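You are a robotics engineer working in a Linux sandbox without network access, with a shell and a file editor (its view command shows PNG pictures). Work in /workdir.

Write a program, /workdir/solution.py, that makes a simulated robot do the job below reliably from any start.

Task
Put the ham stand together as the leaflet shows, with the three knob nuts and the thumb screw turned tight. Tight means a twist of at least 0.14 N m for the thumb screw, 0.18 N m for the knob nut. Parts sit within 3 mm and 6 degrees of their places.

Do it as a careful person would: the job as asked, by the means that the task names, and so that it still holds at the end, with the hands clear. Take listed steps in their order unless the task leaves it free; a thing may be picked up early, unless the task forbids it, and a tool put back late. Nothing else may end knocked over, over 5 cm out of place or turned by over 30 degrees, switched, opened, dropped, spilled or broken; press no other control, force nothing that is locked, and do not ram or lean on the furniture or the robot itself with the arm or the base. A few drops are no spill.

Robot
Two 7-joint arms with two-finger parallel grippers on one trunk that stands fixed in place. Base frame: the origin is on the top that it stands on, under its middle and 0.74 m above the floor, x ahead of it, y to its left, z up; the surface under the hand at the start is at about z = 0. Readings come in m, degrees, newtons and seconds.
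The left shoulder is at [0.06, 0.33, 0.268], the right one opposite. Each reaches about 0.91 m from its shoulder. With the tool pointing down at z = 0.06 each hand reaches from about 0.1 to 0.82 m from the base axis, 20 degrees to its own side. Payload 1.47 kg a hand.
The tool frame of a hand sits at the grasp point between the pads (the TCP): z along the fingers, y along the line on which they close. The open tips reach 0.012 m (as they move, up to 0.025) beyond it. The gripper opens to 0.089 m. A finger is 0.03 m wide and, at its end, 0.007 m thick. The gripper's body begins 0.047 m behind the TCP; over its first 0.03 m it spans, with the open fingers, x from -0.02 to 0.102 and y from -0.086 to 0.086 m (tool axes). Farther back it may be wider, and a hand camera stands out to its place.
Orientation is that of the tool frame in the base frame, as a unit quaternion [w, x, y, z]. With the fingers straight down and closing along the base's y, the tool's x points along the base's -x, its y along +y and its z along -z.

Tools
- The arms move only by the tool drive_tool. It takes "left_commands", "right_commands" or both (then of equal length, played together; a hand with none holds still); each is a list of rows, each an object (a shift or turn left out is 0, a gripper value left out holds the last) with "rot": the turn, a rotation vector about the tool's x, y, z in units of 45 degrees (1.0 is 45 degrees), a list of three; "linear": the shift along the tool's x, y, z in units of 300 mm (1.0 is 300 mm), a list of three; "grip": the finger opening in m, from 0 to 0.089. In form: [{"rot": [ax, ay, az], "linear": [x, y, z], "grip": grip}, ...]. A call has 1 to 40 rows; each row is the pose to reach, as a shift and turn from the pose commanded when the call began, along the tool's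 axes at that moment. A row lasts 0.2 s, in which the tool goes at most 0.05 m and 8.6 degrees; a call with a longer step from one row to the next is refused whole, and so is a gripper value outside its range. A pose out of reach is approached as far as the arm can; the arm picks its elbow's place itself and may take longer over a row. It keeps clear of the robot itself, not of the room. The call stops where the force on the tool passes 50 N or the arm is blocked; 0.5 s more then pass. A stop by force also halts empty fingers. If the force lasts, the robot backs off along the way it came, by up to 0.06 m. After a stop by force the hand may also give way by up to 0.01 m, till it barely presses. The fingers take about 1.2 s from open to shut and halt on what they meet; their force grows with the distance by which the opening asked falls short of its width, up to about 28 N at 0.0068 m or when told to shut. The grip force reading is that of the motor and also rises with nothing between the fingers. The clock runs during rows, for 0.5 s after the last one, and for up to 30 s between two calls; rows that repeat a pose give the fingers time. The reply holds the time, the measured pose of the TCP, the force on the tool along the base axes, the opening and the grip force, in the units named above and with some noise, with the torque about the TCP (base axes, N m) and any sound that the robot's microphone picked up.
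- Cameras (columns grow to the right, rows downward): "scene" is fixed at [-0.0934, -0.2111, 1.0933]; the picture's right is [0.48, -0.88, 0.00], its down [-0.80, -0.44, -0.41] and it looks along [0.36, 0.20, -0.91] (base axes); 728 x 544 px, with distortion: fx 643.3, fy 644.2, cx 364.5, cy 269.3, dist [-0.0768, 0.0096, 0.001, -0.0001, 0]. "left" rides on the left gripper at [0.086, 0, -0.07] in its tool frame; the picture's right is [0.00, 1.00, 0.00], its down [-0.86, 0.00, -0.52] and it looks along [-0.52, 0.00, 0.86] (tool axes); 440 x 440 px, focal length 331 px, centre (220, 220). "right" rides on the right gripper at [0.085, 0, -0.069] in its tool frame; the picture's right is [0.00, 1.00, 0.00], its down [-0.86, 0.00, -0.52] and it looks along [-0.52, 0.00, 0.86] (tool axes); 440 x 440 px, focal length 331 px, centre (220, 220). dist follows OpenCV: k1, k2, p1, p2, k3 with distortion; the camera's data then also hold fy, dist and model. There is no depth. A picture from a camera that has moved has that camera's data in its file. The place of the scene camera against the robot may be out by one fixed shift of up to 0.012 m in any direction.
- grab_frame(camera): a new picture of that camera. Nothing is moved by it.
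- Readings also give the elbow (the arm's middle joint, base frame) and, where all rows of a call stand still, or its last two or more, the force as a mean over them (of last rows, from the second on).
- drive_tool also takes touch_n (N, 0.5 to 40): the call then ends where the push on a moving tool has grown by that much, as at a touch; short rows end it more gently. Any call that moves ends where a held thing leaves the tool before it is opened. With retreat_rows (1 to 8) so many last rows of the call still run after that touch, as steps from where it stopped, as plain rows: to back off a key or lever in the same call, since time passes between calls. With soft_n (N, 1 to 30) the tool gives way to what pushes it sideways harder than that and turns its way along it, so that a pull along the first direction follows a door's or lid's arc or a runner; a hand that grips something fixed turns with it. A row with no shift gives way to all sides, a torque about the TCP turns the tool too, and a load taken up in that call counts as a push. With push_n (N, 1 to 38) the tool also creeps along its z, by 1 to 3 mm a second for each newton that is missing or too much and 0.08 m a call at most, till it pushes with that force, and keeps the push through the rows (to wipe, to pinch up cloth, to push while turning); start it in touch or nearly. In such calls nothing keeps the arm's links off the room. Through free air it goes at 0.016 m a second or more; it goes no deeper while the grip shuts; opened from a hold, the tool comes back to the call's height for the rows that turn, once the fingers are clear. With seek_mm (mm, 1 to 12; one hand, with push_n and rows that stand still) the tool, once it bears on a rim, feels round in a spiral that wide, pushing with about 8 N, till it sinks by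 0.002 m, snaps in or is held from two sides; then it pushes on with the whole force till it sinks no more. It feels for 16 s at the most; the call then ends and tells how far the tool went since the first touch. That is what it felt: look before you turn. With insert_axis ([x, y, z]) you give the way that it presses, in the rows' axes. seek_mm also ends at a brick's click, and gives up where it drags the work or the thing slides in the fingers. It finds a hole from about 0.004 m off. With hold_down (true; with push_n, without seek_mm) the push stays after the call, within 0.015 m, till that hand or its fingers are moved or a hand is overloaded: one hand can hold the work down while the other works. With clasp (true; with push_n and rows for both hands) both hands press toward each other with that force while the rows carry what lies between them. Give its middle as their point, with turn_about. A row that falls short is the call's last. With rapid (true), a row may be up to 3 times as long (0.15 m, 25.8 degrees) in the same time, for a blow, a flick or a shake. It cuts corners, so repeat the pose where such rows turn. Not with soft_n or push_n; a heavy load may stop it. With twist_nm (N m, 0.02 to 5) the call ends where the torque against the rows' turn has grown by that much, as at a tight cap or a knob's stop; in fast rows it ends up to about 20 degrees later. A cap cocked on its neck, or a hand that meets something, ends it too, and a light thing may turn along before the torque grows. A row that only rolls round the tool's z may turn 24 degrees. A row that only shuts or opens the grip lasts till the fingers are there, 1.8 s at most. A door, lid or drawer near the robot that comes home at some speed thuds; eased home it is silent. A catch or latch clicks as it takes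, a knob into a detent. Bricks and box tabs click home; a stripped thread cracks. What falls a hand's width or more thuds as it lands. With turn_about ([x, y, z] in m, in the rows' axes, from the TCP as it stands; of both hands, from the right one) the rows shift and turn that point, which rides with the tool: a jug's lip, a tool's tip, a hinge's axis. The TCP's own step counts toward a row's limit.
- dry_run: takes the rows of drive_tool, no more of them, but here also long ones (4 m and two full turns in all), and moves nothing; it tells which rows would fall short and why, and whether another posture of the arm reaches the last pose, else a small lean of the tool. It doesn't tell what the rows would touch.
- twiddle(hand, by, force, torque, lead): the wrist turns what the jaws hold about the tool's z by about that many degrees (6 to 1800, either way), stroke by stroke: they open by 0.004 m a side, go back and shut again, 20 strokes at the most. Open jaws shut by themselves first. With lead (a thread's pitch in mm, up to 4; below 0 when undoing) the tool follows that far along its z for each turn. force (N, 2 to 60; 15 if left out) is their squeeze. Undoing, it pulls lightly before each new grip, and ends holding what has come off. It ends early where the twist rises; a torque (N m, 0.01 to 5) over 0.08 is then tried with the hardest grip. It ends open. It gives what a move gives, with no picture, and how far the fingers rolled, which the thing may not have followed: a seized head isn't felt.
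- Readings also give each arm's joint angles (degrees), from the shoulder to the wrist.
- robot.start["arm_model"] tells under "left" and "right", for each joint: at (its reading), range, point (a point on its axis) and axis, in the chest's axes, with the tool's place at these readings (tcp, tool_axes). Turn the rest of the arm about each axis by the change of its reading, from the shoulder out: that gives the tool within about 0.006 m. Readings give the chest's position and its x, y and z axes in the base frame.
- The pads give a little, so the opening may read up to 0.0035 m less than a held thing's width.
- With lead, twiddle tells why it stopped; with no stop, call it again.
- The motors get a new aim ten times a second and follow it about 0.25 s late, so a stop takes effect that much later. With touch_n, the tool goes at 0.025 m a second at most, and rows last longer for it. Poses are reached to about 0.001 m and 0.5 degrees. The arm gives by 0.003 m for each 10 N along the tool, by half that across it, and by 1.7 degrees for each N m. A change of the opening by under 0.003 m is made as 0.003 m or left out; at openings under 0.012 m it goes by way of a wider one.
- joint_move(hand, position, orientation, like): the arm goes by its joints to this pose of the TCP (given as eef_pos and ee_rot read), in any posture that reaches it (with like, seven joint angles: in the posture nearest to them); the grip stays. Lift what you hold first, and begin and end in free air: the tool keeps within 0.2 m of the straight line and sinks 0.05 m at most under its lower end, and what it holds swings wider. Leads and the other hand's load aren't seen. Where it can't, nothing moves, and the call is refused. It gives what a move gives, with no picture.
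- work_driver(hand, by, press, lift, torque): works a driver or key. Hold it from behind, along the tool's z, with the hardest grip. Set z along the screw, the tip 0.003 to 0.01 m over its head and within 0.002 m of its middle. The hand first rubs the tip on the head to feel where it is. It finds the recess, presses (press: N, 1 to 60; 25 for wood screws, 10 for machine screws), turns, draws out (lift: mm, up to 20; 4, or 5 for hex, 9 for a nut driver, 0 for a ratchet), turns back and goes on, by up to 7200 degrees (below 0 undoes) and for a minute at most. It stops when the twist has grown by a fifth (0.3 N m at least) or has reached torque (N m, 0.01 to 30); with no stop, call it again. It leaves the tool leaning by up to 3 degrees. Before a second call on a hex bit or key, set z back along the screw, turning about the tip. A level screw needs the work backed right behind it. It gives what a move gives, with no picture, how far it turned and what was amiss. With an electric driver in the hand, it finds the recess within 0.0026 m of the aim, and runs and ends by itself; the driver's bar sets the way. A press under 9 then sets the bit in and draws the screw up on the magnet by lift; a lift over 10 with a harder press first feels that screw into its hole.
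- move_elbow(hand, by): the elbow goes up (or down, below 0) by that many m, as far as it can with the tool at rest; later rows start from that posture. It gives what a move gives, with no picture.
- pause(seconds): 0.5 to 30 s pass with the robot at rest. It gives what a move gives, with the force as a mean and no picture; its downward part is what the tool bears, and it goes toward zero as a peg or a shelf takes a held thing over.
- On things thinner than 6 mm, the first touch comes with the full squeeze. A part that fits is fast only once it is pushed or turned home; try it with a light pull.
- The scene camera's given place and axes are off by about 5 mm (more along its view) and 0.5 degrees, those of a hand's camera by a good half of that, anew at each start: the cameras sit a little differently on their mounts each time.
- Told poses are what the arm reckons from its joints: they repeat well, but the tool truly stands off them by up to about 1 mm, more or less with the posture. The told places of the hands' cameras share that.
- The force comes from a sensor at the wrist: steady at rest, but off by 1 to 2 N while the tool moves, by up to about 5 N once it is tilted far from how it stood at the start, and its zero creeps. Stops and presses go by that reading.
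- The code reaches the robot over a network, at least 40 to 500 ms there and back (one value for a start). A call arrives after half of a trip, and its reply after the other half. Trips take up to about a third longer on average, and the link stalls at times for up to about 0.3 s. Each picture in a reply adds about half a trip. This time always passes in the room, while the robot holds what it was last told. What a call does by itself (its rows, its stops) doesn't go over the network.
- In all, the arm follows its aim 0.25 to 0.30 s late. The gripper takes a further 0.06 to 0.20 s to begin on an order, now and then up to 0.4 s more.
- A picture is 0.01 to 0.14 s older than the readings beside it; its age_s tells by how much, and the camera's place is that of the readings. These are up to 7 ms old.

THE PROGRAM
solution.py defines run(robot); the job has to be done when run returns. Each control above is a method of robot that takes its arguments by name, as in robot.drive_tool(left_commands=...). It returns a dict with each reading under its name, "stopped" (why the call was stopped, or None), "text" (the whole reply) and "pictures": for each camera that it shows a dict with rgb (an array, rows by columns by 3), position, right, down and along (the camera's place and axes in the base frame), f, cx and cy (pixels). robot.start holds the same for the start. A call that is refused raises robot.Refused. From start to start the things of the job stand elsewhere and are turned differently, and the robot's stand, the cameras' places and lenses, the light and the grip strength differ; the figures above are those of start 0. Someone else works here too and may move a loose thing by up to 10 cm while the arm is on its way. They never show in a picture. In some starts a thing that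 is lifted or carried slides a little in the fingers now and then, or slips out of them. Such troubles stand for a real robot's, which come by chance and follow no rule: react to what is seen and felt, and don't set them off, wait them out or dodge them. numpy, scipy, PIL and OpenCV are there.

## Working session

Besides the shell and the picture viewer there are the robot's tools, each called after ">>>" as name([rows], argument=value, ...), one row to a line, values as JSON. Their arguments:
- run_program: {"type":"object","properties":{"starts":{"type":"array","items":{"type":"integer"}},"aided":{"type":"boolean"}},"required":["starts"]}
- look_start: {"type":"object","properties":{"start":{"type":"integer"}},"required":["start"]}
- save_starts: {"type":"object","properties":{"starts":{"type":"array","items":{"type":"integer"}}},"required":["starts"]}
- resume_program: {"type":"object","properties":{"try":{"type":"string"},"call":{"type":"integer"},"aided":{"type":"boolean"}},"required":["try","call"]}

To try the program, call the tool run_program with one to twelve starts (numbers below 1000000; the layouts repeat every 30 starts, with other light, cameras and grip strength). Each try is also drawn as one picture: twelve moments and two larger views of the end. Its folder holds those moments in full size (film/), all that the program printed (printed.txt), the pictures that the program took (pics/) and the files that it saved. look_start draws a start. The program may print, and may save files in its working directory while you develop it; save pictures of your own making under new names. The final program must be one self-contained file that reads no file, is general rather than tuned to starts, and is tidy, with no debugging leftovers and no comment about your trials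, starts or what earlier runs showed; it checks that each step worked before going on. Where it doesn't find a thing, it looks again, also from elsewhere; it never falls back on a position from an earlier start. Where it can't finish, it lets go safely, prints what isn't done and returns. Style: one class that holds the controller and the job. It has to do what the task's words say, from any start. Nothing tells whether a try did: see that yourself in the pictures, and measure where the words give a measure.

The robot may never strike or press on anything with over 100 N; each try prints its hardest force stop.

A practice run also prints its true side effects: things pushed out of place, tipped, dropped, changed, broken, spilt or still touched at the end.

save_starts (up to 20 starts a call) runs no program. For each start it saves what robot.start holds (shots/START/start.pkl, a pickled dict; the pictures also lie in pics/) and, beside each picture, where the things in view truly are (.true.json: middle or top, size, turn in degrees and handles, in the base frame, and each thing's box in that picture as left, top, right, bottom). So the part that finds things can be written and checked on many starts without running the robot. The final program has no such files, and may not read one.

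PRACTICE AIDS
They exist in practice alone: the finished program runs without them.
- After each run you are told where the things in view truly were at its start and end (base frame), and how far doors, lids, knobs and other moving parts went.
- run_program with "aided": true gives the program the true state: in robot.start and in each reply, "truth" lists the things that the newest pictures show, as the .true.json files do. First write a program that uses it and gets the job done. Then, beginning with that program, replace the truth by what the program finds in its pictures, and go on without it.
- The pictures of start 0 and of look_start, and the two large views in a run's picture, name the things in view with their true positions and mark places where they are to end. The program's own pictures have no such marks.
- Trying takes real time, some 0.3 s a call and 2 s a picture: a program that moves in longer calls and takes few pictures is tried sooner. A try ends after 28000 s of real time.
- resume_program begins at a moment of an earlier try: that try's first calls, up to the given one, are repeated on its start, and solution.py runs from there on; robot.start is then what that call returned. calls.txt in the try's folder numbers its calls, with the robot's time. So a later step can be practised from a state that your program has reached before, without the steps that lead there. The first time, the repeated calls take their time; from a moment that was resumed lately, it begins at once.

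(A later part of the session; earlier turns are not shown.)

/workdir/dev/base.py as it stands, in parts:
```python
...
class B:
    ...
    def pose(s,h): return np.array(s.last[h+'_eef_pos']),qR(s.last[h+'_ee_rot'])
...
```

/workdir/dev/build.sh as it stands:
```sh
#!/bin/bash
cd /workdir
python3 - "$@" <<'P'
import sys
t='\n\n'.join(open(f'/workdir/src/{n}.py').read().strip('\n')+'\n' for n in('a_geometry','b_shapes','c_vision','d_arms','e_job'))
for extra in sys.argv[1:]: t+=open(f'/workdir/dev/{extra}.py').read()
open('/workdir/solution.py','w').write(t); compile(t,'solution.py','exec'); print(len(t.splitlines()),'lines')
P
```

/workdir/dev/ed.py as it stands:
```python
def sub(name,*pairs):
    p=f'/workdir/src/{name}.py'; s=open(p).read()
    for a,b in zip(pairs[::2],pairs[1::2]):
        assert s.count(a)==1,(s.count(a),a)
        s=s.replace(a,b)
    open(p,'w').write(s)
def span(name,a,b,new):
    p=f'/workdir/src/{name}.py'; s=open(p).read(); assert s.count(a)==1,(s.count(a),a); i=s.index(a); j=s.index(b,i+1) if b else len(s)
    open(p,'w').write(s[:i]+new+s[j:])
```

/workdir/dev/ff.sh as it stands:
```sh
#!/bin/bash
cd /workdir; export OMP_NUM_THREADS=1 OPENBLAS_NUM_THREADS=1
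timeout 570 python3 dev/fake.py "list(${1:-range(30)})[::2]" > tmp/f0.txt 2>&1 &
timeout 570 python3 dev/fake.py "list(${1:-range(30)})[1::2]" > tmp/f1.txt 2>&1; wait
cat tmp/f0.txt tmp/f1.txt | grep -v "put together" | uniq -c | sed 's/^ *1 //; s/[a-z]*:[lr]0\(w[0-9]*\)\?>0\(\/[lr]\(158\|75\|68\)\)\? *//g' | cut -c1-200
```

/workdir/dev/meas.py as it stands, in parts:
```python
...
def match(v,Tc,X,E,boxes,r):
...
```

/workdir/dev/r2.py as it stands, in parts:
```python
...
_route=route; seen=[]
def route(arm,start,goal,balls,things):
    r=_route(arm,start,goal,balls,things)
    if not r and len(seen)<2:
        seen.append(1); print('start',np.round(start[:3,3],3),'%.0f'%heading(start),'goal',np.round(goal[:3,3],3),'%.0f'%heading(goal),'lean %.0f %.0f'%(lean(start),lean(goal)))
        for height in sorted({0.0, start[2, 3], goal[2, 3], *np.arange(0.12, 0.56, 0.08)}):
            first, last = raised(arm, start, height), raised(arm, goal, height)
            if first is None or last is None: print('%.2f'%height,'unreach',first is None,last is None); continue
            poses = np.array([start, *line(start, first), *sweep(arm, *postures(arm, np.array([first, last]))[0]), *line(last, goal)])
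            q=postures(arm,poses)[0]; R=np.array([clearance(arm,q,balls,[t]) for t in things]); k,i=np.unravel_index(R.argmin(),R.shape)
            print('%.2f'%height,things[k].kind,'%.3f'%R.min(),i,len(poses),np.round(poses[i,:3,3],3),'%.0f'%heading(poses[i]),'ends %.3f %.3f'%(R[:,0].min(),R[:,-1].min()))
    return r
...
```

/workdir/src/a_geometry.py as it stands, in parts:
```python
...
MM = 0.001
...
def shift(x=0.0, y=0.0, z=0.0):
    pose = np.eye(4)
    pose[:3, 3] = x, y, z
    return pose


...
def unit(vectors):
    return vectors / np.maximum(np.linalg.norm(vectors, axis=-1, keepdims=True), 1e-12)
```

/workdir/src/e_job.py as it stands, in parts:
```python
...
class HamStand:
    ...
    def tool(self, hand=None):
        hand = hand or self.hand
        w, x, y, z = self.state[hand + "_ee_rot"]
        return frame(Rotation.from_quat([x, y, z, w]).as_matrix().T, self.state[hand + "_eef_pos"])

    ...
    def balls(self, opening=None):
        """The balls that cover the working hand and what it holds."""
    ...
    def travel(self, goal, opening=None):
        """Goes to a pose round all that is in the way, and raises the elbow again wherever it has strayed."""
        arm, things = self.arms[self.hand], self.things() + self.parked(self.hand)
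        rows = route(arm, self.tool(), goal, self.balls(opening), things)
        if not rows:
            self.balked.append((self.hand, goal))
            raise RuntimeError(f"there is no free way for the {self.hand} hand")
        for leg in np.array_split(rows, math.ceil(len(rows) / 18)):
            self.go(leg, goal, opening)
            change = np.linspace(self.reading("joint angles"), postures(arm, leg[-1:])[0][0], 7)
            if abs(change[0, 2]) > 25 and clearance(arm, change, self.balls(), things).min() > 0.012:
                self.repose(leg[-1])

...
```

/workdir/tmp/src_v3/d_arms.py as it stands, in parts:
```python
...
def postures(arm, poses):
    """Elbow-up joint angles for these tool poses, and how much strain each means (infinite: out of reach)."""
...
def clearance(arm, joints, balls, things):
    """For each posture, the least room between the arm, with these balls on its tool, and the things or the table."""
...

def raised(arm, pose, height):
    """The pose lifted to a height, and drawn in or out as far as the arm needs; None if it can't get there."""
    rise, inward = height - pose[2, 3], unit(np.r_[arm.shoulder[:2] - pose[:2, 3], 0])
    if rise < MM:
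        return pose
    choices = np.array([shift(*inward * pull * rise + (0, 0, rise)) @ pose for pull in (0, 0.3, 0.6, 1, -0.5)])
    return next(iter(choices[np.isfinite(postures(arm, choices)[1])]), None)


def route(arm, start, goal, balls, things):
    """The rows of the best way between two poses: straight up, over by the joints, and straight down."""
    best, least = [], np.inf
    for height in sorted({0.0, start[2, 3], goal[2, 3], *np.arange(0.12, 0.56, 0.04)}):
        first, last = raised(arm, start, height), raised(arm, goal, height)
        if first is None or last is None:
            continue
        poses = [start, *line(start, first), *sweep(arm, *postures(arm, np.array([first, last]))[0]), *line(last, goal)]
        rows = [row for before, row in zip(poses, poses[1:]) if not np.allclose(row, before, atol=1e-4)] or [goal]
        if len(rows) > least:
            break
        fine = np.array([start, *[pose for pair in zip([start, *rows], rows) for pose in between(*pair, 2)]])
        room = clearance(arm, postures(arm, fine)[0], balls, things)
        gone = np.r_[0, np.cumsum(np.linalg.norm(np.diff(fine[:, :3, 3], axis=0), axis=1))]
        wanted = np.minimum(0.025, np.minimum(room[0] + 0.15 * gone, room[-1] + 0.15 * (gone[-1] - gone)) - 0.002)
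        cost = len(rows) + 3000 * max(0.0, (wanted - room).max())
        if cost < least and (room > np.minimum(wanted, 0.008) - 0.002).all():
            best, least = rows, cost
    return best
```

```bash
cd /workdir; cp -r src tmp/src_v4; cat dev/ed.py; cat dev/fake.py
```

```text
def sub(name,*pairs):
    p=f'/workdir/src/{name}.py'; s=open(p).read()
    for a,b in zip(pairs[::2],pairs[1::2]):
        assert s.count(a)==1,(s.count(a),a)
        s=s.replace(a,b)
    open(p,'w').write(s)
def span(name,a,b,new):
    p=f'/workdir/src/{name}.py'; s=open(p).read(); assert s.count(a)==1,(s.count(a),a); i=s.index(a); j=s.index(b,i+1) if b else len(s)
    open(p,'w').write(s[:i]+new+s[j:])
# offline planning test: kinematic robot, perfect sight
exec(open('/workdir/dev/data.py').read()); src('a_geometry','b_shapes','c_vision','d_arms','e_job')
def layout(n):
    for d in SURVEYS:
        if int(d.split('start')[1])%30==n: return survey(d)[2]
    T={}
    for c in('scene','left','right'):
        j=json.load(open(f'/workdir/shots/{n}/pics/000_{c}.true.json')); j=j if isinstance(j,list) else j['things']
        for t in j: T[(t['name'],tuple(t['centre']))]=t
    return list(T.values())
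class Kin:
    Refused=KeyError
    def __init__(s,st): s.start=dict(st)
    def put(s,h,P):
        f=s.f; x,y,z,w=Rotation.from_matrix(P[:3,:3]).as_quat(); f.state[h+'_eef_pos']=P[:3,3]; f.state[h+'_ee_rot']=[w,x,y,z]; f.state[h+'_joint angles']=postures(f.arms[h],P[None])[0][0]
    def joint_move(s,**k): s.put(k['hand'],quatpose(k['position'],k['orientation'])); s.f.t+=4; return s.f.state
    def move_elbow(s,**k): return s.f.state
    def pause(s,**k): return s.f.state
    def drive_tool(s,**k):
        f=s.f; h=f.hand; f.state['stopped']=None; f.t+=.8
        base=f.tool(); last=base; rows=k[h+'_commands']; assert 1<=len(rows)<=40; Ps=[]
        for r in rows:
            P=base@shift(*np.array(r['linear'])*.3)@turn(*np.array(r['rot'])*45); d,a=apart(last,P); rv=rotation_vector(inverse(last)@P)
            assert d<=.05 and (a<=8.6 or (a<=24 and np.hypot(*rv[:2])<1)),(d,a); last=P; f.t+=.2; Ps.append(P)
            if 'grip' in r: f.state[h+'_width']=r['grip']+(0.011 if r['grip']>0 else .002)*(r['grip']<f.state[h+'_width']-.005 and len(rows)==1); f.t+=.7*(d<1e-6 and a<1e-3)
        if 'twist_nm' in k and f.nst>3: f.state['stopped']='twist'
        f.nst+='twist_nm' in k
        if 'touch_n' in k and f.held and k['touch_n']==2.5: last=shift(z=.006)@last
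        q,st=postures(f.arms[h],np.array(Ps)); err=np.abs(forward(f.arms[h],q)[0]-np.array(Ps)).max()
        if err>.001: f.ev.append(f'!IK{err*1000:.0f}')
        s.put(h,last); return f.state
class Fake(HamStand):
    def __init__(s,n):
        st=pickle.load(open(f'/workdir/shots/{n}/start.pkl','rb')); r=Kin(st); r.f=s; super().__init__(r); s.n=n; s.t=0; s.ev=[]; s.nst=0
        s.j=[i for i,d in enumerate(SURVEYS) if int(d.split('start')[1])%30==n][0]
    def look(s): return Record(told=s.tool())
    def tighten(s,*a): super().tighten(*a); return True
    def straighten(s,b): return True
    def take_stock(s,views):
        K,_=pickle.load(open(f'/workdir/tmp/known{s.j}.pkl','rb')); s.outline=np.array([[-.1,-.9],[.75,-.9],[.75,.9],[-.1,.9]]); n=0
        for k,P in K[3:]:
            t=thing_at(k,P); n+=k=="nut"; t.pose=shift(*P[:3,3])@turn(z=heading(P)) if k in RACK else settled(t,[],1)
            if k in RACK: t.pose[2,3]=RACK[k][2,3]; t.sunk=.03
            if k=='board': s.mounted['board']=t
            elif k in('leaflet','tray','rack'): s.fixtures.append(t)
            elif k!='nut' or n<4: s.loose.append(t)
        return True
    def sighted(s,t,*a,**k): return t.pose
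    def sight_held(s,v): pass
    def check(s,*a): return True
    def grasp(s,part,plan):
        s.ev.append(f"{part.kind[:3]}:{plan.hand[0]}{lean(part.pose@plan.grip.pose):.0f}"+(f"w{plan.grip.width*1000:.0f}" if part.kind in('dish','cradle') else '')); super().grasp(part,plan)
        if part.kind=='board': s.ev[-1]+='(%.0f,%.0f)'%tuple(apart(part.pose,plan.pose)*np.array([1000,1]))
    def set_in(s,step,way):
        s.ev[-1]+=f">{lean(s.seats(step).poses[way]@s.held.grip.pose):.0f}"; super().set_in(step,way); s.note(s.held,s.seats(step).poses[way]); s.held.grip.pose=inverse(s.held.pose)@s.tool()
    def put_down(s,pose): s.ev[-1]+=f">table{math.degrees(math.acos(min(1,pose[2,2]))):.0f}"; super().put_down(pose); 
    def screw_down(s,step):
        hand,arc=s.arc(step,s.seat(step),s.things(s.mounted[step.name])); s.ev[-1]+=f"/{hand[0]}{7.5*(len(arc)-1):.0f}"; s.nst=0; s.mounted[step.name].pose=shift(z=.007)@s.mounted[step.name].pose; super().screw_down(step)
if __name__=='__main__':
    for n in eval(sys.argv[1]):
        if n in (9,17,19,21): continue
        t=time.time(); f=Fake(n); f.work(); print(n,f'{f.t:.0f}s cpu{time.time()-t:.0f}',' '.join(f.ev),flush=True)
```

```bash
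cd /workdir; python3 - <<'P'
exec(open('dev/ed.py').read())
span('d_arms','def raised(','def route(','''def raised(arm, pose, height, balls, things):
    """The pose lifted to a height, as straight as the arm's reach and the room allow; None if it can't get there."""
    rise, inward = height - pose[2, 3], unit(np.r_[arm.shoulder[:2] - pose[:2, 3], 0])
    if rise < MM:
        return pose
    best, most = None, -np.inf
    for pull, side in ((0, 0), (0.3, 0), (0.6, 0), (1, 0), (-0.5, 0), (0.3, 0.4), (0.3, -0.4)):
        slant = inward * pull + np.cross(inward, (0, 0, side)) + (0, 0, 1)
        way = np.array([shift(*slant * up) @ pose for up in np.linspace(0, rise, 7)])
        joints, strain = postures(arm, way)
        if np.isfinite(strain[-1]):
            room = clearance(arm, joints, balls, things)
            if room.min() > min(room[0], 0.01) - MM:
                return way[-1]
            if room.min() > most:
                best, most = way[-1], room.min()
    return best


''')
sub('d_arms','def route(arm, start, goal, balls, things):\n    """The rows of the best way between two poses: straight up, over by the joints, and straight down."""',
 'def route(arm, start, goal, balls, things, margin):\n    """The rows of the best way between two poses: up, over by the joints, and down. There are none if it lacks room."""',
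 'first, last = raised(arm, start, height), raised(arm, goal, height)','first, last = (raised(arm, pose, height, balls, things) for pose in (start, goal))',
 '(room > np.minimum(wanted, 0.008) - 0.002).all()','(room > np.minimum(wanted - 0.002, margin)).all()')
sub('e_job','rows = route(arm, self.tool(), goal, self.balls(opening), things)','rows = route(arm, self.tool(), goal, self.balls(opening), things, 0.0 if self.balked else 0.006)')
P
dev/ff.sh
```

```text
0 842s cpu9 
2 861s cpu9 cra:r45w4>61 
4 897s cpu10 cra:r45w4>table0 
6 915s cpu23 boa:r0(71,5) /r60 /l60 
8 882s cpu10 scr:r48>15/r158 
10 867s cpu10 scr:r30>30/r158 
12 878s cpu11 /r60 scr:l30>30/l158 
14 866s cpu12 boa:r0(14,5) col:l15>15 scr:l15>15/l158 
16 829s cpu10 
18 950s cpu11 boa:r0(10,0) col:l15>15 /l60 scr:r15>15/l158 
20 874s cpu9 
22 825s cpu11 
24 833s cpu10 cra:r22w44>30 
26 842s cpu11 nut:r15>15/r158 scr:l15>15/l158 
28 843s cpu10 nut:r15>15/r158 scr:r15>15/r158 
1 862s cpu10 blo:r30>30 nut:l15>15/l158 cra:r15w44>15 
3 889s cpu10 cra:r15w44>15 
      3 cradle block: no hand can move the block
5 861s cpu11 boa:r0(10,5) /r60 /l60 blo:l15>15 
7 923s cpu23 col:l30>30 nut:l45>table0 nut:l0>table0 /l60 
11 890s cpu11 col:r15>15 cra:r30w4>table52 cra:r22w44>30 
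13 843s cpu9 col:l15>15 /r60 
15 855s cpu11 col:l30>30 scr:l15>15/l158 
23 801s cpu11 col:r30>30 nut:l15>15/l158 cra:r15w44>15 
25 860s cpu22 boa:r0(63,10) col:l15>15 /r60 /l60 
27 919s cpu11 boa:r0(10,10) /r60 /l60 nut:r30>30/r158 scr:l30>30/l158 
29 893s cpu11 col:l30>30 /l60 cra:r15w44>15 scr:r30>30/r158 
```

```bash
cd /workdir; dev/build.sh debug
```

```text
1663 lines
```

>>> run_program(starts=[90,91,92,94,95,96,97,98,101,108,115,119], aided=true)

```text
start 90: the program ran to its end; ended at 1150 s after 552 calls; force stops 0; side effects: none; picture: runs/018_start90/film.png
truly, at the start (base frame, m): ham stand board middle [0.295, 0.05, 0.029], turned -90.0 degrees; column middle [0.211, 0.318, 0.043], turned -100.0 degrees; square arm middle [0.255, 0.425, 0.067], turned -90.0 degrees; hoop middle [0.34, 0.425, 0.063], turned -90.0 degrees; cradle block middle [0.197, -0.224, 0.01], turned 17.0 degrees; swivel cradle middle [0.403, -0.447, 0.031], turned -106.0 degrees; drip dish middle [0.452, -0.202, 0.012], turned 7.0 degrees; knob nut middle [0.061, 0.087, 0.01], turned 35.0 degrees; knob nut middle [0.127, 0.075, 0.01], turned -21.0 degrees; knob nut middle [0.477, 0.035, 0.01], turned -87.0 degrees; thumb screw middle [0.446, -0.309, 0.019], turned -32.0 degrees; leaflet middle [0.632, -0.03, 0.133], turned -89.0 degrees
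truly, at the end (base frame, m): ham stand board middle [0.294, 0.049, 0.029], turned -90.0 degrees; column middle [0.296, 0.183, 0.068], turned -90.0 degrees; square arm middle [0.296, 0.183, 0.093], turned 180.0 degrees; hoop middle [0.296, 0.183, 0.187], turned -91.0 degrees; cradle block middle [0.294, -0.042, 0.036], turned -90.0 degrees; swivel cradle middle [0.294, -0.087, 0.059], turned -90.0 degrees; drip dish middle [0.294, 0.095, 0.032], turned -90.0 degrees; knob nut middle [0.294, 0.009, 0.055], turned -19.0 degrees; knob nut middle [0.355, 0.184, 0.04], turned -79.0 degrees; knob nut middle [0.235, 0.184, 0.04], turned -63.0 degrees; thumb screw middle [0.296, 0.183, 0.247], turned -31.0 degrees
drip dish: the right hand fell short of a pose: stopped in row 5 (right hand): the held thing left the tool; the commanded pose is now the measured one
drip dish: the dish is not seen in the fingers
[w, x, y, z],
    ~~~~~~~~~^^^^^^^^^^^^^^^^^^^^^^^^^^^^^^^^^^^^^^^^^^^^^^^^^^^^^^^^^^^^^^^^^^^^^^^^^^^^^^^^^^^^^^^
              like=postures(self.arms[self.hand], pose[None])[0][0].tolist())
              ^^^^^^^^^^^^^^^^^^^^^^^^^^^^^^^^^^^^^^^^^^^^^^^^^^^^^^^^^^^^^^^
  File "solution.py", line 961, in call
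    self.state = getattr(self.robot, control)(**arguments)
                 ~~~~~~~~~~~~~~~~~~~~~~~~~~~~^^^^^^^^^^^^^
  File "solution.py", line 1601, in g
    if o['time_s']>CAP: raise TimeoutError('time cap')
                        ^^^^^^^^^^^^^^^^^^^^^^^^^^^^^^
TimeoutError: time cap

start 91: the program ran to its end; ended at 1081 s after 547 calls; force stops 0; side effects: none; picture: runs/018_start91/film.png
truly, at the start (base frame, m): ham stand board middle [0.244, -0.271, 0.029], turned -88.0 degrees; column middle [0.414, -0.017, 0.043], turned -2.0 degrees; square arm middle [0.205, 0.075, 0.067], turned -90.0 degrees; hoop middle [0.29, 0.075, 0.063], turned -90.0 degrees; cradle block middle [0.11, -0.58, 0.01], turned 23.0 degrees; swivel cradle middle [0.064, -0.767, 0.031], turned 163.0 degrees; drip dish middle [0.474, -0.638, 0.012], turned 98.0 degrees; knob nut middle [0.0, -0.092, 0.01], turned -44.0 degrees; knob nut middle [0.376, -0.168, 0.01], turned -147.0 degrees; knob nut middle [0.431, -0.379, 0.01], turned 152.0 degrees; thumb screw middle [0.356, -0.781, 0.019], turned -99.0 degrees; leaflet middle [0.605, -0.249, 0.133], turned -90.0 degrees
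truly, at the end (base frame, m): ham stand board middle [0.244, -0.27, 0.029], turned -88.0 degrees; column middle [0.241, -0.135, 0.068], turned -89.0 degrees; hoop middle [0.241, -0.135, 0.187], turned -89.0 degrees; cradle block middle [0.246, -0.361, 0.036], turned -88.0 degrees; swivel cradle middle [0.248, -0.406, 0.059], turned -89.0 degrees; drip dish middle [0.243, -0.225, 0.032], turned 92.0 degrees; knob nut middle [0.245, -0.31, 0.055], turned 38.0 degrees; knob nut middle [0.18, -0.136, 0.04], turned 154.0 degrees; thumb screw middle [0.241, -0.135, 0.247], turned 16.0 degrees
column: the column slipped out of the fingers
The ham stand is put together.

start 92: the program ran to its end; ended at 1125 s after 483 calls; force stops 0; side effects: none; picture: runs/018_start92/film.png
truly, at the start (base frame, m): ham stand board middle [0.287, 0.057, 0.029], turned -88.0 degrees; column middle [0.508, 0.342, 0.043], turned 90.0 degrees; square arm middle [0.255, 0.425, 0.067], turned -90.0 degrees; hoop middle [0.34, 0.425, 0.063], turned -90.0 degrees; cradle block middle [0.282, -0.214, 0.01], turned 1.0 degrees; swivel cradle middle [0.484, -0.354, 0.022], turned -25.0 degrees; drip dish middle [0.45, -0.124, 0.012], turned 154.0 degrees; knob nut middle [0.432, 0.408, 0.01], turned 38.0 degrees; knob nut middle [0.439, 0.228, 0.01], turned 121.0 degrees; knob nut middle [0.096, -0.069, 0.01], turned 51.0 degrees; thumb screw middle [0.163, -0.204, 0.019], turned -138.0 degrees; leaflet middle [0.644, -0.024, 0.133], turned -88.0 degrees
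truly, at the end (base frame, m): ham stand board middle [0.286, 0.058, 0.029], turned -89.0 degrees; column middle [0.284, 0.192, 0.068], turned 91.0 degrees; square arm middle [0.283, 0.191, 0.093], turned -178.0 degrees; hoop middle [0.284, 0.192, 0.187], turned -90.0 degrees; cradle block middle [0.289, -0.032, 0.036], turned -89.0 degrees; swivel cradle middle [0.29, -0.077, 0.059], turned 92.0 degrees; drip dish middle [0.284, 0.102, 0.032], turned 92.0 degrees; knob nut middle [0.343, 0.194, 0.04], turned -6.0 degrees; knob nut middle [0.223, 0.191, 0.04], turned 101.0 degrees; knob nut middle [0.287, 0.018, 0.055], turned 52.0 degrees; thumb screw middle [0.284, 0.192, 0.247], turned -60.0 degrees
The ham stand is put together.

start 94: the program ran to its end; ended at 1159 s after 468 calls; force stops 0; side effects: ham drip is still touched; picture: runs/018_start94/film.png
truly, at the start (base frame, m): ham stand board middle [0.295, 0.1, 0.029], turned -90.0 degrees; column middle [0.442, 0.358, 0.043], turned 105.0 degrees; square arm middle [0.255, 0.475, 0.067], turned -90.0 degrees; hoop middle [0.34, 0.475, 0.063], turned -90.0 degrees; cradle block middle [0.314, -0.167, 0.01], turned 35.0 degrees; swivel cradle middle [0.21, -0.375, 0.022], turned 106.0 degrees; drip dish middle [0.454, -0.194, 0.012], turned 7.0 degrees; knob nut middle [0.148, 0.087, 0.01], turned 70.0 degrees; knob nut middle [0.438, 0.171, 0.01], turned 88.0 degrees; knob nut middle [0.413, 0.077, 0.01], turned -92.0 degrees; thumb screw middle [0.424, -0.349, 0.019], turned 58.0 degrees; leaflet middle [0.657, 0.09, 0.133], turned -93.0 degrees
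truly, at the end (base frame, m): ham stand board middle [0.292, 0.1, 0.029], turned -90.0 degrees; column middle [0.293, 0.234, 0.068], turned 90.0 degrees; square arm middle [0.293, 0.234, 0.093], turned 178.0 degrees; hoop middle [0.294, 0.234, 0.187], turned -91.0 degrees; cradle block middle [0.292, 0.009, 0.036], turned -90.0 degrees; swivel cradle middle [0.293, -0.036, 0.059], turned 90.0 degrees; drip dish middle [0.291, 0.146, 0.032], turned 90.0 degrees; knob nut middle [0.352, 0.235, 0.04], turned 80.0 degrees; knob nut middle [0.292, 0.06, 0.055], turned 39.0 degrees; thumb screw middle [0.294, 0.234, 0.247], turned 119.0 degrees; leaflet middle [0.657, 0.09, 0.133], turned -93.0 degrees
second knob nut: the nut is not where it was
swivel cradle: the cradle slipped out of the fingers
square arm: the square arm did not go in
drip dish: the right hand fell short of a pose: stopped in row 6 (right hand): the held thing left the tool; the commanded pose is now the measured one
drip dish: the dish is not seen in the fingers
^^^^^^^^^^^^^^^^^^^^^^^^^^^^^^^^^^^^^^^^^^^^^^^^^^^^^^^^^^^^^^^^^^^^^^^^^^^^^^^^^
  File "solution.py", line 979, in drive
    self.call("drive_tool", **{self.hand + "_commands": rows}, **options)
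    ~~~~~~~~~^^^^^^^^^^^^^^^^^^^^^^^^^^^^^^^^^^^^^^^^^^^^^^^^^^^^^^^^^^^^
  File "solution.py", line 961, in call
    self.state = getattr(self.robot, control)(**arguments)
                 ~~~~~~~~~~~~~~~~~~~~~~~~~~~~^^^^^^^^^^^^^
  File "solution.py", line 1601, in g
    if o['time_s']>CAP: raise TimeoutError('time cap')
                        ^^^^^^^^^^^^^^^^^^^^^^^^^^^^^^
TimeoutError: time cap

start 95: the program ran to its end; ended at 1151 s after 495 calls; force stops 0; side effects: ham screw is still touched; picture: runs/018_start95/film.png
truly, at the start (base frame, m): ham stand board middle [0.279, 0.218, 0.029], turned -87.0 degrees; column middle [0.07, 0.584, 0.043], turned -74.0 degrees; square arm middle [0.205, 0.575, 0.067], turned -90.0 degrees; hoop middle [0.29, 0.575, 0.063], turned -90.0 degrees; cradle block middle [0.037, -0.16, 0.01], turned -106.0 degrees; swivel cradle middle [0.344, -0.237, 0.031], turned 60.0 degrees; drip dish middle [0.476, -0.149, 0.012], turned 139.0 degrees; knob nut middle [0.439, 0.054, 0.01], turned 71.0 degrees; knob nut middle [0.371, 0.446, 0.01], turned -76.0 degrees; knob nut middle [0.45, 0.219, 0.01], turned 78.0 degrees; thumb screw middle [0.099, -0.043, 0.019], turned 75.0 degrees; leaflet middle [0.615, 0.146, 0.133], turned -91.0 degrees
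truly, at the end (base frame, m): ham stand board middle [0.275, 0.208, 0.029], turned -89.0 degrees; column middle [0.273, 0.343, 0.069], turned -88.0 degrees; square arm middle [0.273, 0.343, 0.094], turned 177.0 degrees; hoop middle [0.273, 0.343, 0.187], turned -101.0 degrees; cradle block middle [0.278, 0.119, 0.036], turned -89.0 degrees; swivel cradle middle [0.279, 0.074, 0.059], turned 92.0 degrees; drip dish middle [0.476, -0.149, 0.012], turned 139.0 degrees; knob nut middle [0.212, 0.342, 0.048], turned 77.0 degrees; knob nut middle [0.332, 0.345, 0.041], turned -106.0 degrees; knob nut middle [0.276, 0.168, 0.055], turned 72.0 degrees; thumb screw middle [0.273, 0.343, 0.247], turned 124.0 degrees; leaflet middle [0.615, 0.146, 0.133], turned -91.0 degrees
column: the column slipped out of the fingers
first knob nut: no hand has room to turn the first knob nut
first knob nut: no hand has room to turn the first knob nut
first knob nut: no hand has room to turn the first knob nut
first knob nut: no hand has room to turn the first knob nut
first knob nut: no hand has room to turn the first knob nut
FAILED first knob nut
cradle block: no hand can move the block
cradle block: no hand can move the block
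swivel cradle: the cradle slipped out of the fingers
swivel cradle: the cradle slipped out of the fingers
) @ turn(z=NOTCH / 3)] * 2)
    ~~~~~~~~~~^^^^^^^^^^^^^^^^^^^^^^^^^^^^^^^^^^^^^^^
  File "solution.py", line 979, in drive
    self.call("drive_tool", **{self.hand + "_commands": rows}, **options)
    ~~~~~~~~~^^^^^^^^^^^^^^^^^^^^^^^^^^^^^^^^^^^^^^^^^^^^^^^^^^^^^^^^^^^^
  File "solution.py", line 961, in call
    self.state = getattr(self.robot, control)(**arguments)
                 ~~~~~~~~~~~~~~~~~~~~~~~~~~~~^^^^^^^^^^^^^
  File "solution.py", line 1601, in g
    if o['time_s']>CAP: raise TimeoutError('time cap')
                        ^^^^^^^^^^^^^^^^^^^^^^^^^^^^^^
TimeoutError: time cap

start 96: the program ran to its end; ended at 1153 s after 594 calls; force stops 0; side effects: none; picture: runs/018_start96/film.png
truly, at the start (base frame, m): ham stand board middle [0.261, 0.279, 0.029], turned -91.0 degrees; column middle [0.439, 0.484, 0.043], turned -1.0 degrees; square arm middle [0.255, 0.625, 0.067], turned -90.0 degrees; hoop middle [0.34, 0.625, 0.063], turned -90.0 degrees; cradle block middle [0.41, -0.031, 0.01], turned -28.0 degrees; swivel cradle middle [0.06, 0.128, 0.031], turned -29.0 degrees; drip dish middle [0.117, -0.099, 0.012], turned 155.0 degrees; knob nut middle [0.412, 0.337, 0.01], turned -25.0 degrees; knob nut middle [0.397, 0.175, 0.01], turned -29.0 degrees; knob nut middle [0.404, 0.101, 0.01], turned 69.0 degrees; leaflet middle [0.641, 0.297, 0.133], turned -89.0 degrees
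truly, at the end (base frame, m): ham stand board middle [0.259, 0.2, 0.029], turned -93.0 degrees; column middle [0.266, 0.334, 0.069], turned -93.0 degrees; square arm middle [0.266, 0.334, 0.093], turned 173.0 degrees; hoop middle [0.266, 0.334, 0.187], turned -104.0 degrees; cradle block middle [0.254, 0.11, 0.036], turned -93.0 degrees; swivel cradle middle [0.252, 0.065, 0.059], turned -93.0 degrees; drip dish middle [0.117, -0.099, 0.012], turned 155.0 degrees; knob nut middle [0.326, 0.331, 0.04], turned -44.0 degrees; knob nut middle [0.491, 0.11, 0.01], turned -30.0 degrees; knob nut middle [0.257, 0.16, 0.055], turned 66.0 degrees; thumb screw middle [0.266, 0.334, 0.252], turned -2.0 degrees; leaflet middle [0.641, 0.297, 0.133], turned -89.0 degrees
FAILED first knob nut
0.22))
                ~~~~~~~~~~^^^^^^^^^^^^^^^^^^^^^^^^^^^^^^^^^^^^^^^^^^^^^^^^
  File "solution.py", line 979, in drive
    self.call("drive_tool", **{self.hand + "_commands": rows}, **options)
    ~~~~~~~~~^^^^^^^^^^^^^^^^^^^^^^^^^^^^^^^^^^^^^^^^^^^^^^^^^^^^^^^^^^^^
  File "solution.py", line 961, in call
    self.state = getattr(self.robot, control)(**arguments)
                 ~~~~~~~~~~~~~~~~~~~~~~~~~~~~^^^^^^^^^^^^^
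  File "solution.py", line 1601, in g
    if o['time_s']>CAP: raise TimeoutError('time cap')
                        ^^^^^^^^^^^^^^^^^^^^^^^^^^^^^^
TimeoutError: time cap

start 97: the program ran to its end; ended at 1154 s after 556 calls; force stops 0; side effects: none; picture: runs/018_start97/film.png
truly, at the start (base frame, m): ham stand board middle [0.284, 0.162, 0.029], turned -90.0 degrees; column middle [0.099, 0.48, 0.043], turned 25.0 degrees; square arm middle [0.255, 0.525, 0.067], turned -90.0 degrees; hoop middle [0.34, 0.525, 0.063], turned -90.0 degrees; cradle block middle [0.465, 0.037, 0.01], turned -106.0 degrees; swivel cradle middle [0.419, -0.309, 0.031], turned 103.0 degrees; drip dish middle [0.118, -0.047, 0.012], turned -26.0 degrees; knob nut middle [0.469, 0.261, 0.01], turned -179.0 degrees; knob nut middle [0.439, 0.324, 0.01], turned -90.0 degrees; thumb screw middle [0.194, -0.197, 0.019], turned -91.0 degrees; leaflet middle [0.654, 0.1, 0.133], turned -89.0 degrees
truly, at the end (base frame, m): ham stand board middle [0.28, 0.162, 0.029], turned -89.0 degrees; column middle [0.279, 0.297, 0.068], turned -89.0 degrees; square arm middle [0.279, 0.297, 0.093], turned 177.0 degrees; hoop middle [0.279, 0.297, 0.187], turned -100.0 degrees; cradle block middle [0.281, 0.072, 0.036], turned -89.0 degrees; swivel cradle middle [0.281, 0.027, 0.059], turned 92.0 degrees; drip dish middle [0.118, -0.047, 0.012], turned -26.0 degrees; knob nut middle [0.218, 0.296, 0.04], turned 33.0 degrees; knob nut middle [0.338, 0.297, 0.04], turned 142.0 degrees; knob nut middle [0.28, 0.122, 0.055], turned -158.0 degrees; thumb screw middle [0.279, 0.297, 0.247], turned -55.0 degrees
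first knob nut: the nut slipped out of the fingers
second knob nut: the nut is not where it was
swivel cradle: the cradle slipped out of the fingers
swivel cradle: the cradle slipped out of the fingers
0.22))
                ~~~~~~~~~~^^^^^^^^^^^^^^^^^^^^^^^^^^^^^^^^^^^^^^^^^^^^^^^^
  File "solution.py", line 979, in drive
    self.call("drive_tool", **{self.hand + "_commands": rows}, **options)
    ~~~~~~~~~^^^^^^^^^^^^^^^^^^^^^^^^^^^^^^^^^^^^^^^^^^^^^^^^^^^^^^^^^^^^
  File "solution.py", line 961, in call
    self.state = getattr(self.robot, control)(**arguments)
                 ~~~~~~~~~~~~~~~~~~~~~~~~~~~~^^^^^^^^^^^^^
  File "solution.py", line 1601, in g
    if o['time_s']>CAP: raise TimeoutError('time cap')
                        ^^^^^^^^^^^^^^^^^^^^^^^^^^^^^^
TimeoutError: time cap

start 98: the program ran to its end; ended at 1154 s after 482 calls; force stops 0; side effects: none; picture: runs/018_start98/film.png
truly, at the start (base frame, m): ham stand board middle [0.295, 0.05, 0.029], turned -90.0 degrees; column middle [0.376, 0.3, 0.043], turned -99.0 degrees; square arm middle [0.255, 0.425, 0.067], turned -90.0 degrees; hoop middle [0.34, 0.425, 0.063], turned -90.0 degrees; cradle block middle [0.126, -0.216, 0.01], turned -2.0 degrees; swivel cradle middle [0.403, -0.411, 0.031], turned 158.0 degrees; drip dish middle [0.454, -0.252, 0.012], turned 99.0 degrees; knob nut middle [0.475, 0.065, 0.01], turned -5.0 degrees; knob nut middle [0.255, 0.327, 0.01], turned -59.0 degrees; knob nut middle [0.424, -0.083, 0.01], turned -35.0 degrees; thumb screw middle [0.227, -0.384, 0.012], turned 59.0 degrees; leaflet middle [0.634, 0.157, 0.133], turned -93.0 degrees
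truly, at the end (base frame, m): ham stand board middle [0.295, 0.05, 0.029], turned -90.0 degrees; column middle [0.296, 0.184, 0.068], turned -90.0 degrees; square arm middle [0.297, 0.185, 0.093], turned 180.0 degrees; hoop middle [0.296, 0.185, 0.187], turned -92.0 degrees; cradle block middle [0.294, -0.04, 0.036], turned -90.0 degrees; swivel cradle middle [0.294, -0.085, 0.059], turned -90.0 degrees; drip dish middle [0.295, 0.095, 0.032], turned 90.0 degrees; knob nut middle [0.235, 0.185, 0.04], turned 3.0 degrees; knob nut middle [0.294, 0.01, 0.055], turned -90.0 degrees; knob nut middle [0.355, 0.184, 0.04], turned -25.0 degrees; thumb screw middle [0.296, 0.185, 0.247], turned 178.0 degrees
first knob nut: the nut slipped out of the fingers
drip dish: the right hand fell short of a pose: stopped in row 1 (right hand): the held thing left the tool; the commanded pose is now the measured one
drip dish: the dish is not seen in the fingers
ion.py", line 988, in go
    stopped = self.drive([*poses, poses[-1]], [opening])
  File "solution.py", line 979, in drive
    self.call("drive_tool", **{self.hand + "_commands": rows}, **options)
    ~~~~~~~~~^^^^^^^^^^^^^^^^^^^^^^^^^^^^^^^^^^^^^^^^^^^^^^^^^^^^^^^^^^^^
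  File "solution.py", line 961, in call
    self.state = getattr(self.robot, control)(**arguments)
                 ~~~~~~~~~~~~~~~~~~~~~~~~~~~~^^^^^^^^^^^^^
  File "solution.py", line 1601, in g
    if o['time_s']>CAP: raise TimeoutError('time cap')
                        ^^^^^^^^^^^^^^^^^^^^^^^^^^^^^^
TimeoutError: time cap

start 101: the program ran to its end; ended at 999 s after 387 calls; force stops 0; side effects: none; picture: runs/018_start101/film.png
truly, at the start (base frame, m): ham stand board middle [0.213, 0.076, 0.029], turned -95.0 degrees; column middle [0.435, 0.265, 0.043], turned 137.0 degrees; square arm middle [0.255, 0.425, 0.067], turned -90.0 degrees; hoop middle [0.34, 0.425, 0.063], turned -90.0 degrees; cradle block middle [0.303, -0.195, 0.01], turned -176.0 degrees; swivel cradle middle [0.204, -0.273, 0.022], turned 136.0 degrees; drip dish middle [0.487, -0.259, 0.012], turned 167.0 degrees; knob nut middle [0.408, 0.074, 0.01], turned -108.0 degrees; knob nut middle [0.527, 0.41, 0.01], turned 13.0 degrees; knob nut middle [0.465, -0.077, 0.01], turned 71.0 degrees; thumb screw middle [0.33, -0.453, 0.019], turned 50.0 degrees; leaflet middle [0.635, 0.066, 0.133], turned -91.0 degrees
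truly, at the end (base frame, m): ham stand board middle [0.212, 0.077, 0.029], turned -96.0 degrees; column middle [0.226, 0.212, 0.068], turned 84.0 degrees; square arm middle [0.227, 0.213, 0.093], turned 174.0 degrees; hoop middle [0.226, 0.212, 0.187], turned -96.0 degrees; cradle block middle [0.203, -0.012, 0.036], turned -95.0 degrees; swivel cradle middle [0.2, -0.057, 0.059], turned -95.0 degrees; drip dish middle [0.216, 0.123, 0.032], turned -96.0 degrees; knob nut middle [0.166, 0.217, 0.04], turned -80.0 degrees; knob nut middle [0.208, 0.037, 0.055], turned -94.0 degrees; knob nut middle [0.285, 0.205, 0.04], turned 90.0 degrees; thumb screw middle [0.226, 0.213, 0.247], turned 83.0 degrees
The ham stand is put together.

start 108: the program ran to its end; ended at 1150 s after 546 calls; force stops 0; side effects: ham hoop is still touched; picture: runs/018_start108/film.png
truly, at the start (base frame, m): ham stand board middle [0.275, 0.19, 0.029], turned -83.0 degrees; column middle [0.206, 0.473, 0.043], turned -73.0 degrees; square arm middle [0.205, 0.575, 0.067], turned -90.0 degrees; hoop middle [0.29, 0.575, 0.063], turned -90.0 degrees; cradle block middle [0.213, -0.07, 0.01], turned -169.0 degrees; swivel cradle middle [0.03, -0.138, 0.031], turned 120.0 degrees; drip dish middle [0.383, -0.085, 0.012], turned -116.0 degrees; knob nut middle [0.342, 0.451, 0.01], turned -78.0 degrees; knob nut middle [0.444, 0.244, 0.01], turned 19.0 degrees; knob nut middle [0.087, 0.186, 0.01], turned -9.0 degrees; thumb screw middle [0.017, 0.095, 0.019], turned -25.0 degrees; leaflet middle [0.602, 0.167, 0.133], turned -86.0 degrees
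truly, at the end (base frame, m): ham stand board middle [0.281, 0.198, 0.029], turned -80.0 degrees; column middle [0.258, 0.331, 0.069], turned -80.0 degrees; square arm middle [0.257, 0.331, 0.094], turned -170.0 degrees; hoop middle [0.257, 0.331, 0.221], turned -80.0 degrees; cradle block middle [0.298, 0.11, 0.036], turned -80.0 degrees; drip dish middle [0.383, -0.085, 0.012], turned -116.0 degrees; knob nut middle [0.317, 0.341, 0.04], turned -100.0 degrees; knob nut middle [0.288, 0.158, 0.055], turned 13.0 degrees; knob nut middle [0.4, 0.68, 0.015], turned -150.0 degrees; thumb screw middle [0.017, 0.095, 0.019], turned -25.0 degrees; leaflet middle [0.602, 0.167, 0.133], turned -86.0 degrees
first knob nut: the nut slipped out of the fingers
first knob nut: the board is not where it was
first knob nut: the board is not where it was
FAILED first knob nut
cradle block: the cradle block did not go in
ion.py", line 988, in go
    stopped = self.drive([*poses, poses[-1]], [opening])
  File "solution.py", line 979, in drive
    self.call("drive_tool", **{self.hand + "_commands": rows}, **options)
    ~~~~~~~~~^^^^^^^^^^^^^^^^^^^^^^^^^^^^^^^^^^^^^^^^^^^^^^^^^^^^^^^^^^^^
  File "solution.py", line 961, in call
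    self.state = getattr(self.robot, control)(**arguments)
                 ~~~~~~~~~~~~~~~~~~~~~~~~~~~~^^^^^^^^^^^^^
  File "solution.py", line 1601, in g
    if o['time_s']>CAP: raise TimeoutError('time cap')
                        ^^^^^^^^^^^^^^^^^^^^^^^^^^^^^^
TimeoutError: time cap

start 115: the program ran to its end; ended at 1151 s after 542 calls; force stops 0; side effects: none; picture: runs/018_start115/film.png
truly, at the start (base frame, m): ham stand board middle [0.258, 0.272, 0.029], turned -81.0 degrees; column middle [0.17, 0.54, 0.043], turned 96.0 degrees; square arm middle [0.255, 0.625, 0.067], turned -90.0 degrees; hoop middle [0.34, 0.625, 0.063], turned -90.0 degrees; cradle block middle [0.213, -0.033, 0.01], turned -10.0 degrees; swivel cradle middle [0.293, -0.187, 0.031], turned 18.0 degrees; drip dish middle [0.517, -0.101, 0.012], turned 174.0 degrees; knob nut middle [0.435, 0.434, 0.01], turned 16.0 degrees; knob nut middle [0.429, 0.1, 0.01], turned 41.0 degrees; knob nut middle [0.472, 0.167, 0.01], turned -142.0 degrees; leaflet middle [0.637, 0.265, 0.133], turned -92.0 degrees
truly, at the end (base frame, m): ham stand board middle [0.277, 0.205, 0.029], turned -83.0 degrees; column middle [0.259, 0.338, 0.069], turned 97.0 degrees; square arm middle [0.259, 0.338, 0.093], turned -173.0 degrees; hoop middle [0.259, 0.338, 0.187], turned -86.0 degrees; cradle block middle [0.289, 0.116, 0.036], turned -82.0 degrees; swivel cradle middle [0.295, 0.071, 0.059], turned 98.0 degrees; drip dish middle [0.517, -0.101, 0.012], turned 174.0 degrees; knob nut middle [0.319, 0.346, 0.04], turned 5.0 degrees; knob nut middle [0.46, 0.14, 0.01], turned 30.0 degrees; knob nut middle [0.282, 0.165, 0.055], turned -152.0 degrees; thumb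 screw middle [0.259, 0.338, 0.255], turned -67.0 degrees
column: the column is not where it was
first knob nut: the board is not where it was
FAILED first knob nut
thumb screw: the screw slipped out of the fingers
ion.py", line 988, in go
    stopped = self.drive([*poses, poses[-1]], [opening])
  File "solution.py", line 979, in drive
    self.call("drive_tool", **{self.hand + "_commands": rows}, **options)
    ~~~~~~~~~^^^^^^^^^^^^^^^^^^^^^^^^^^^^^^^^^^^^^^^^^^^^^^^^^^^^^^^^^^^^
  File "solution.py", line 961, in call
    self.state = getattr(self.robot, control)(**arguments)
                 ~~~~~~~~~~~~~~~~~~~~~~~~~~~~^^^^^^^^^^^^^
  File "solution.py", line 1601, in g
    if o['time_s']>CAP: raise TimeoutError('time cap')
                        ^^^^^^^^^^^^^^^^^^^^^^^^^^^^^^
TimeoutError: time cap

start 119: the program ran to its end; ended at 1154 s after 416 calls; force stops 0; side effects: none; picture: runs/018_start119/film.png
truly, at the start (base frame, m): ham stand board middle [0.218, 0.077, 0.029], turned -96.0 degrees; column middle [0.207, 0.368, 0.043], turned -74.0 degrees; square arm middle [0.205, 0.475, 0.067], turned -90.0 degrees; hoop middle [0.29, 0.475, 0.063], turned -90.0 degrees; cradle block middle [0.173, -0.202, 0.01], turned -176.0 degrees; swivel cradle middle [0.302, -0.386, 0.031], turned 81.0 degrees; drip dish middle [0.412, -0.147, 0.012], turned 145.0 degrees; knob nut middle [0.393, 0.303, 0.01], turned -75.0 degrees; knob nut middle [0.398, 0.404, 0.01], turned 137.0 degrees; knob nut middle [0.421, 0.011, 0.01], turned 4.0 degrees; thumb screw middle [0.016, -0.215, 0.019], turned -24.0 degrees; leaflet middle [0.608, 0.087, 0.133], turned -92.0 degrees
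truly, at the end (base frame, m): ham stand board middle [0.213, 0.076, 0.029], turned -96.0 degrees; column middle [0.229, 0.211, 0.068], turned -96.0 degrees; square arm middle [0.229, 0.211, 0.093], turned 170.0 degrees; hoop middle [0.229, 0.211, 0.187], turned -107.0 degrees; cradle block middle [0.204, -0.013, 0.036], turned -96.0 degrees; swivel cradle middle [0.2, -0.058, 0.059], turned 84.0 degrees; drip dish middle [0.412, -0.147, 0.012], turned 145.0 degrees; knob nut middle [0.209, 0.037, 0.055], turned -155.0 degrees; knob nut middle [0.288, 0.204, 0.04], turned 65.0 degrees; knob nut middle [0.168, 0.217, 0.04], turned -30.0 degrees; thumb screw middle [0.229, 0.211, 0.25], turned 43.0 degrees; leaflet middle [0.608, 0.087, 0.133], turned -92.0 degrees
0.22))
                ~~~~~~~~~~^^^^^^^^^^^^^^^^^^^^^^^^^^^^^^^^^^^^^^^^^^^^^^^^
  File "solution.py", line 979, in drive
    self.call("drive_tool", **{self.hand + "_commands": rows}, **options)
    ~~~~~~~~~^^^^^^^^^^^^^^^^^^^^^^^^^^^^^^^^^^^^^^^^^^^^^^^^^^^^^^^^^^^^
  File "solution.py", line 961, in call
    self.state = getattr(self.robot, control)(**arguments)
                 ~~~~~~~~~~~~~~~~~~~~~~~~~~~~^^^^^^^^^^^^^
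  File "solution.py", line 1601, in g
    if o['time_s']>CAP: raise TimeoutError('time cap')
                        ^^^^^^^^^^^^^^^^^^^^^^^^^^^^^^
TimeoutError: time cap
```

```bash
cd /workdir; for s in 90 91 92 94 95 96 97 98 101 108 115 119; do echo "--- $s"; python3 - $s <<'P'
import sys,re
L=open(f'/workdir/runs/018_start{sys.argv[1]}/dbg.txt').read().splitlines()
t=0;out=[]
for l in L:
    m=re.match(r'\d+ (\d+)s',l)
    if m:t=int(m[1])
    if l.startswith('== STEP'): out.append(f"{l.split()[2][:5]}{l.split()[3][:3] if 'after' not in l.split()[3] else ''}@{t}")
    if l.startswith('END'): out.append(l)
print(' '.join(out))
P
done; cat dev/sm.py
```

```text
--- 90
colum@17 firstkno@91 seconkno@228 cradlblo@441 thirdkno@502 swivecra@674 squararm@705 hoop@760 thumbscr@792 dripdis@1068 dripdis@1083 dripdis@1098 END 1147.9 wall 4752
--- 91
colum@14 colum@95 firstkno@132 seconkno@401 cradlblo@584 thirdkno@616 swivecra@776 squararm@823 hoop@856 thumbscr@884 dripdis@1036 END 1080.7 wall 4544
--- 92
colum@16 firstkno@114 seconkno@355 cradlblo@545 thirdkno@576 swivecra@768 squararm@822 hoop@876 thumbscr@906 dripdis@1063 END 1124.7 wall 4716
--- 94
colum@16 firstkno@122 seconkno@319 seconkno@324 cradlblo@528 thirdkno@586 swivecra@712 swivecra@758 swivecra@773 squararm@811 squararm@873 hoop@890 thumbscr@918 dripdis@1073 dripdis@1090 dripdis@1100 END 1141.7 wall 4554
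--- 95
colum@17 colum@120 firstkno@219 firstkno@319 firstkno@386 firstkno@389 firstkno@391 firstkno@393 seconkno@395 cradlblo@588 cradlblo@588 cradlblo@588 thirdkno@626 swivecra@769 swivecra@785 swivecra@834 swivecra@851 squararm@905 hoop@966 thumbscr@1000 END 1150.0 wall 4187
--- 96
colum@15 firstkno@134 firstkno@224 firstkno@290 firstkno@330 firstkno@390 firstkno@478 seconkno@543 cradlblo@735 thirdkno@798 swivecra@996 squararm@1021 hoop@1072 thumbscr@1100 END 1144.9 wall 4191
--- 97
colum@15 firstkno@104 firstkno@143 seconkno@380 seconkno@414 cradlblo@574 thirdkno@625 swivecra@759 swivecra@795 swivecra@830 swivecra@842 squararm@894 hoop@961 thumbscr@989 END 1145.3 wall 4618
--- 98
colum@17 firstkno@120 firstkno@161 seconkno@334 cradlblo@491 thirdkno@555 swivecra@751 squararm@782 hoop@840 thumbscr@874 dripdis@1100 dripdis@1126 dripdis@1140 END 1149.1 wall 4563
--- 101
colum@17 firstkno@95 seconkno@257 cradlblo@412 thirdkno@442 swivecra@604 squararm@659 hoop@715 thumbscr@747 dripdis@950 END 998.5 wall 3938
--- 108
colum@14 firstkno@121 firstkno@209 firstkno@305 firstkno@343 firstkno@424 firstkno@529 seconkno@567 cradlblo@767 cradlblo@834 thirdkno@847 swivecra@1024 squararm@1082 hoop@1132 END 1148.5 wall 4289
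--- 115
colum@14 colum@113 firstkno@201 firstkno@291 firstkno@357 firstkno@398 firstkno@441 firstkno@458 seconkno@520 cradlblo@714 thirdkno@781 swivecra@948 squararm@1009 hoop@1043 thumbscr@1075 thumbscr@1091 END 1149.2 wall 4089
--- 119
colum@17 firstkno@118 seconkno@348 cradlblo@646 thirdkno@712 swivecra@873 squararm@930 hoop@989 thumbscr@1022 END 1145.0 wall 4551
# compact summary of a try: no stroke lines
import sys,re
for d in sys.argv[2:]:
    pat=sys.argv[1]; on=False; print('#####',d)
    for l in open(f'/workdir/runs/{d}/dbg.txt'):
        l=l.rstrip()
        if l.startswith('== STEP'): on=bool(re.search(pat,l))
        if not on or re.match(r'\d+ pic',l) or re.search('strokes|tighten',l): continue
        l=re.sub(r'stopped in row (\d+) \(\w+ hand\): ',r'STOP\1 ',l).replace('the force on the tool changed by as much as was asked','touch')
        l=re.sub(r"; the commanded pose.*?(\{|$)",r' \1',l); l=re.sub(r"\{'stops so far.*",'',l); l=re.sub(r"\{'\w+ hand out of reach, approached as far as the arm can': ",'SHORT ',l)
        l=re.sub(r' T \[.*?\]','',l).replace(', ',' ').replace('drive ','').replace("'",'')
        print(l[:250])
```

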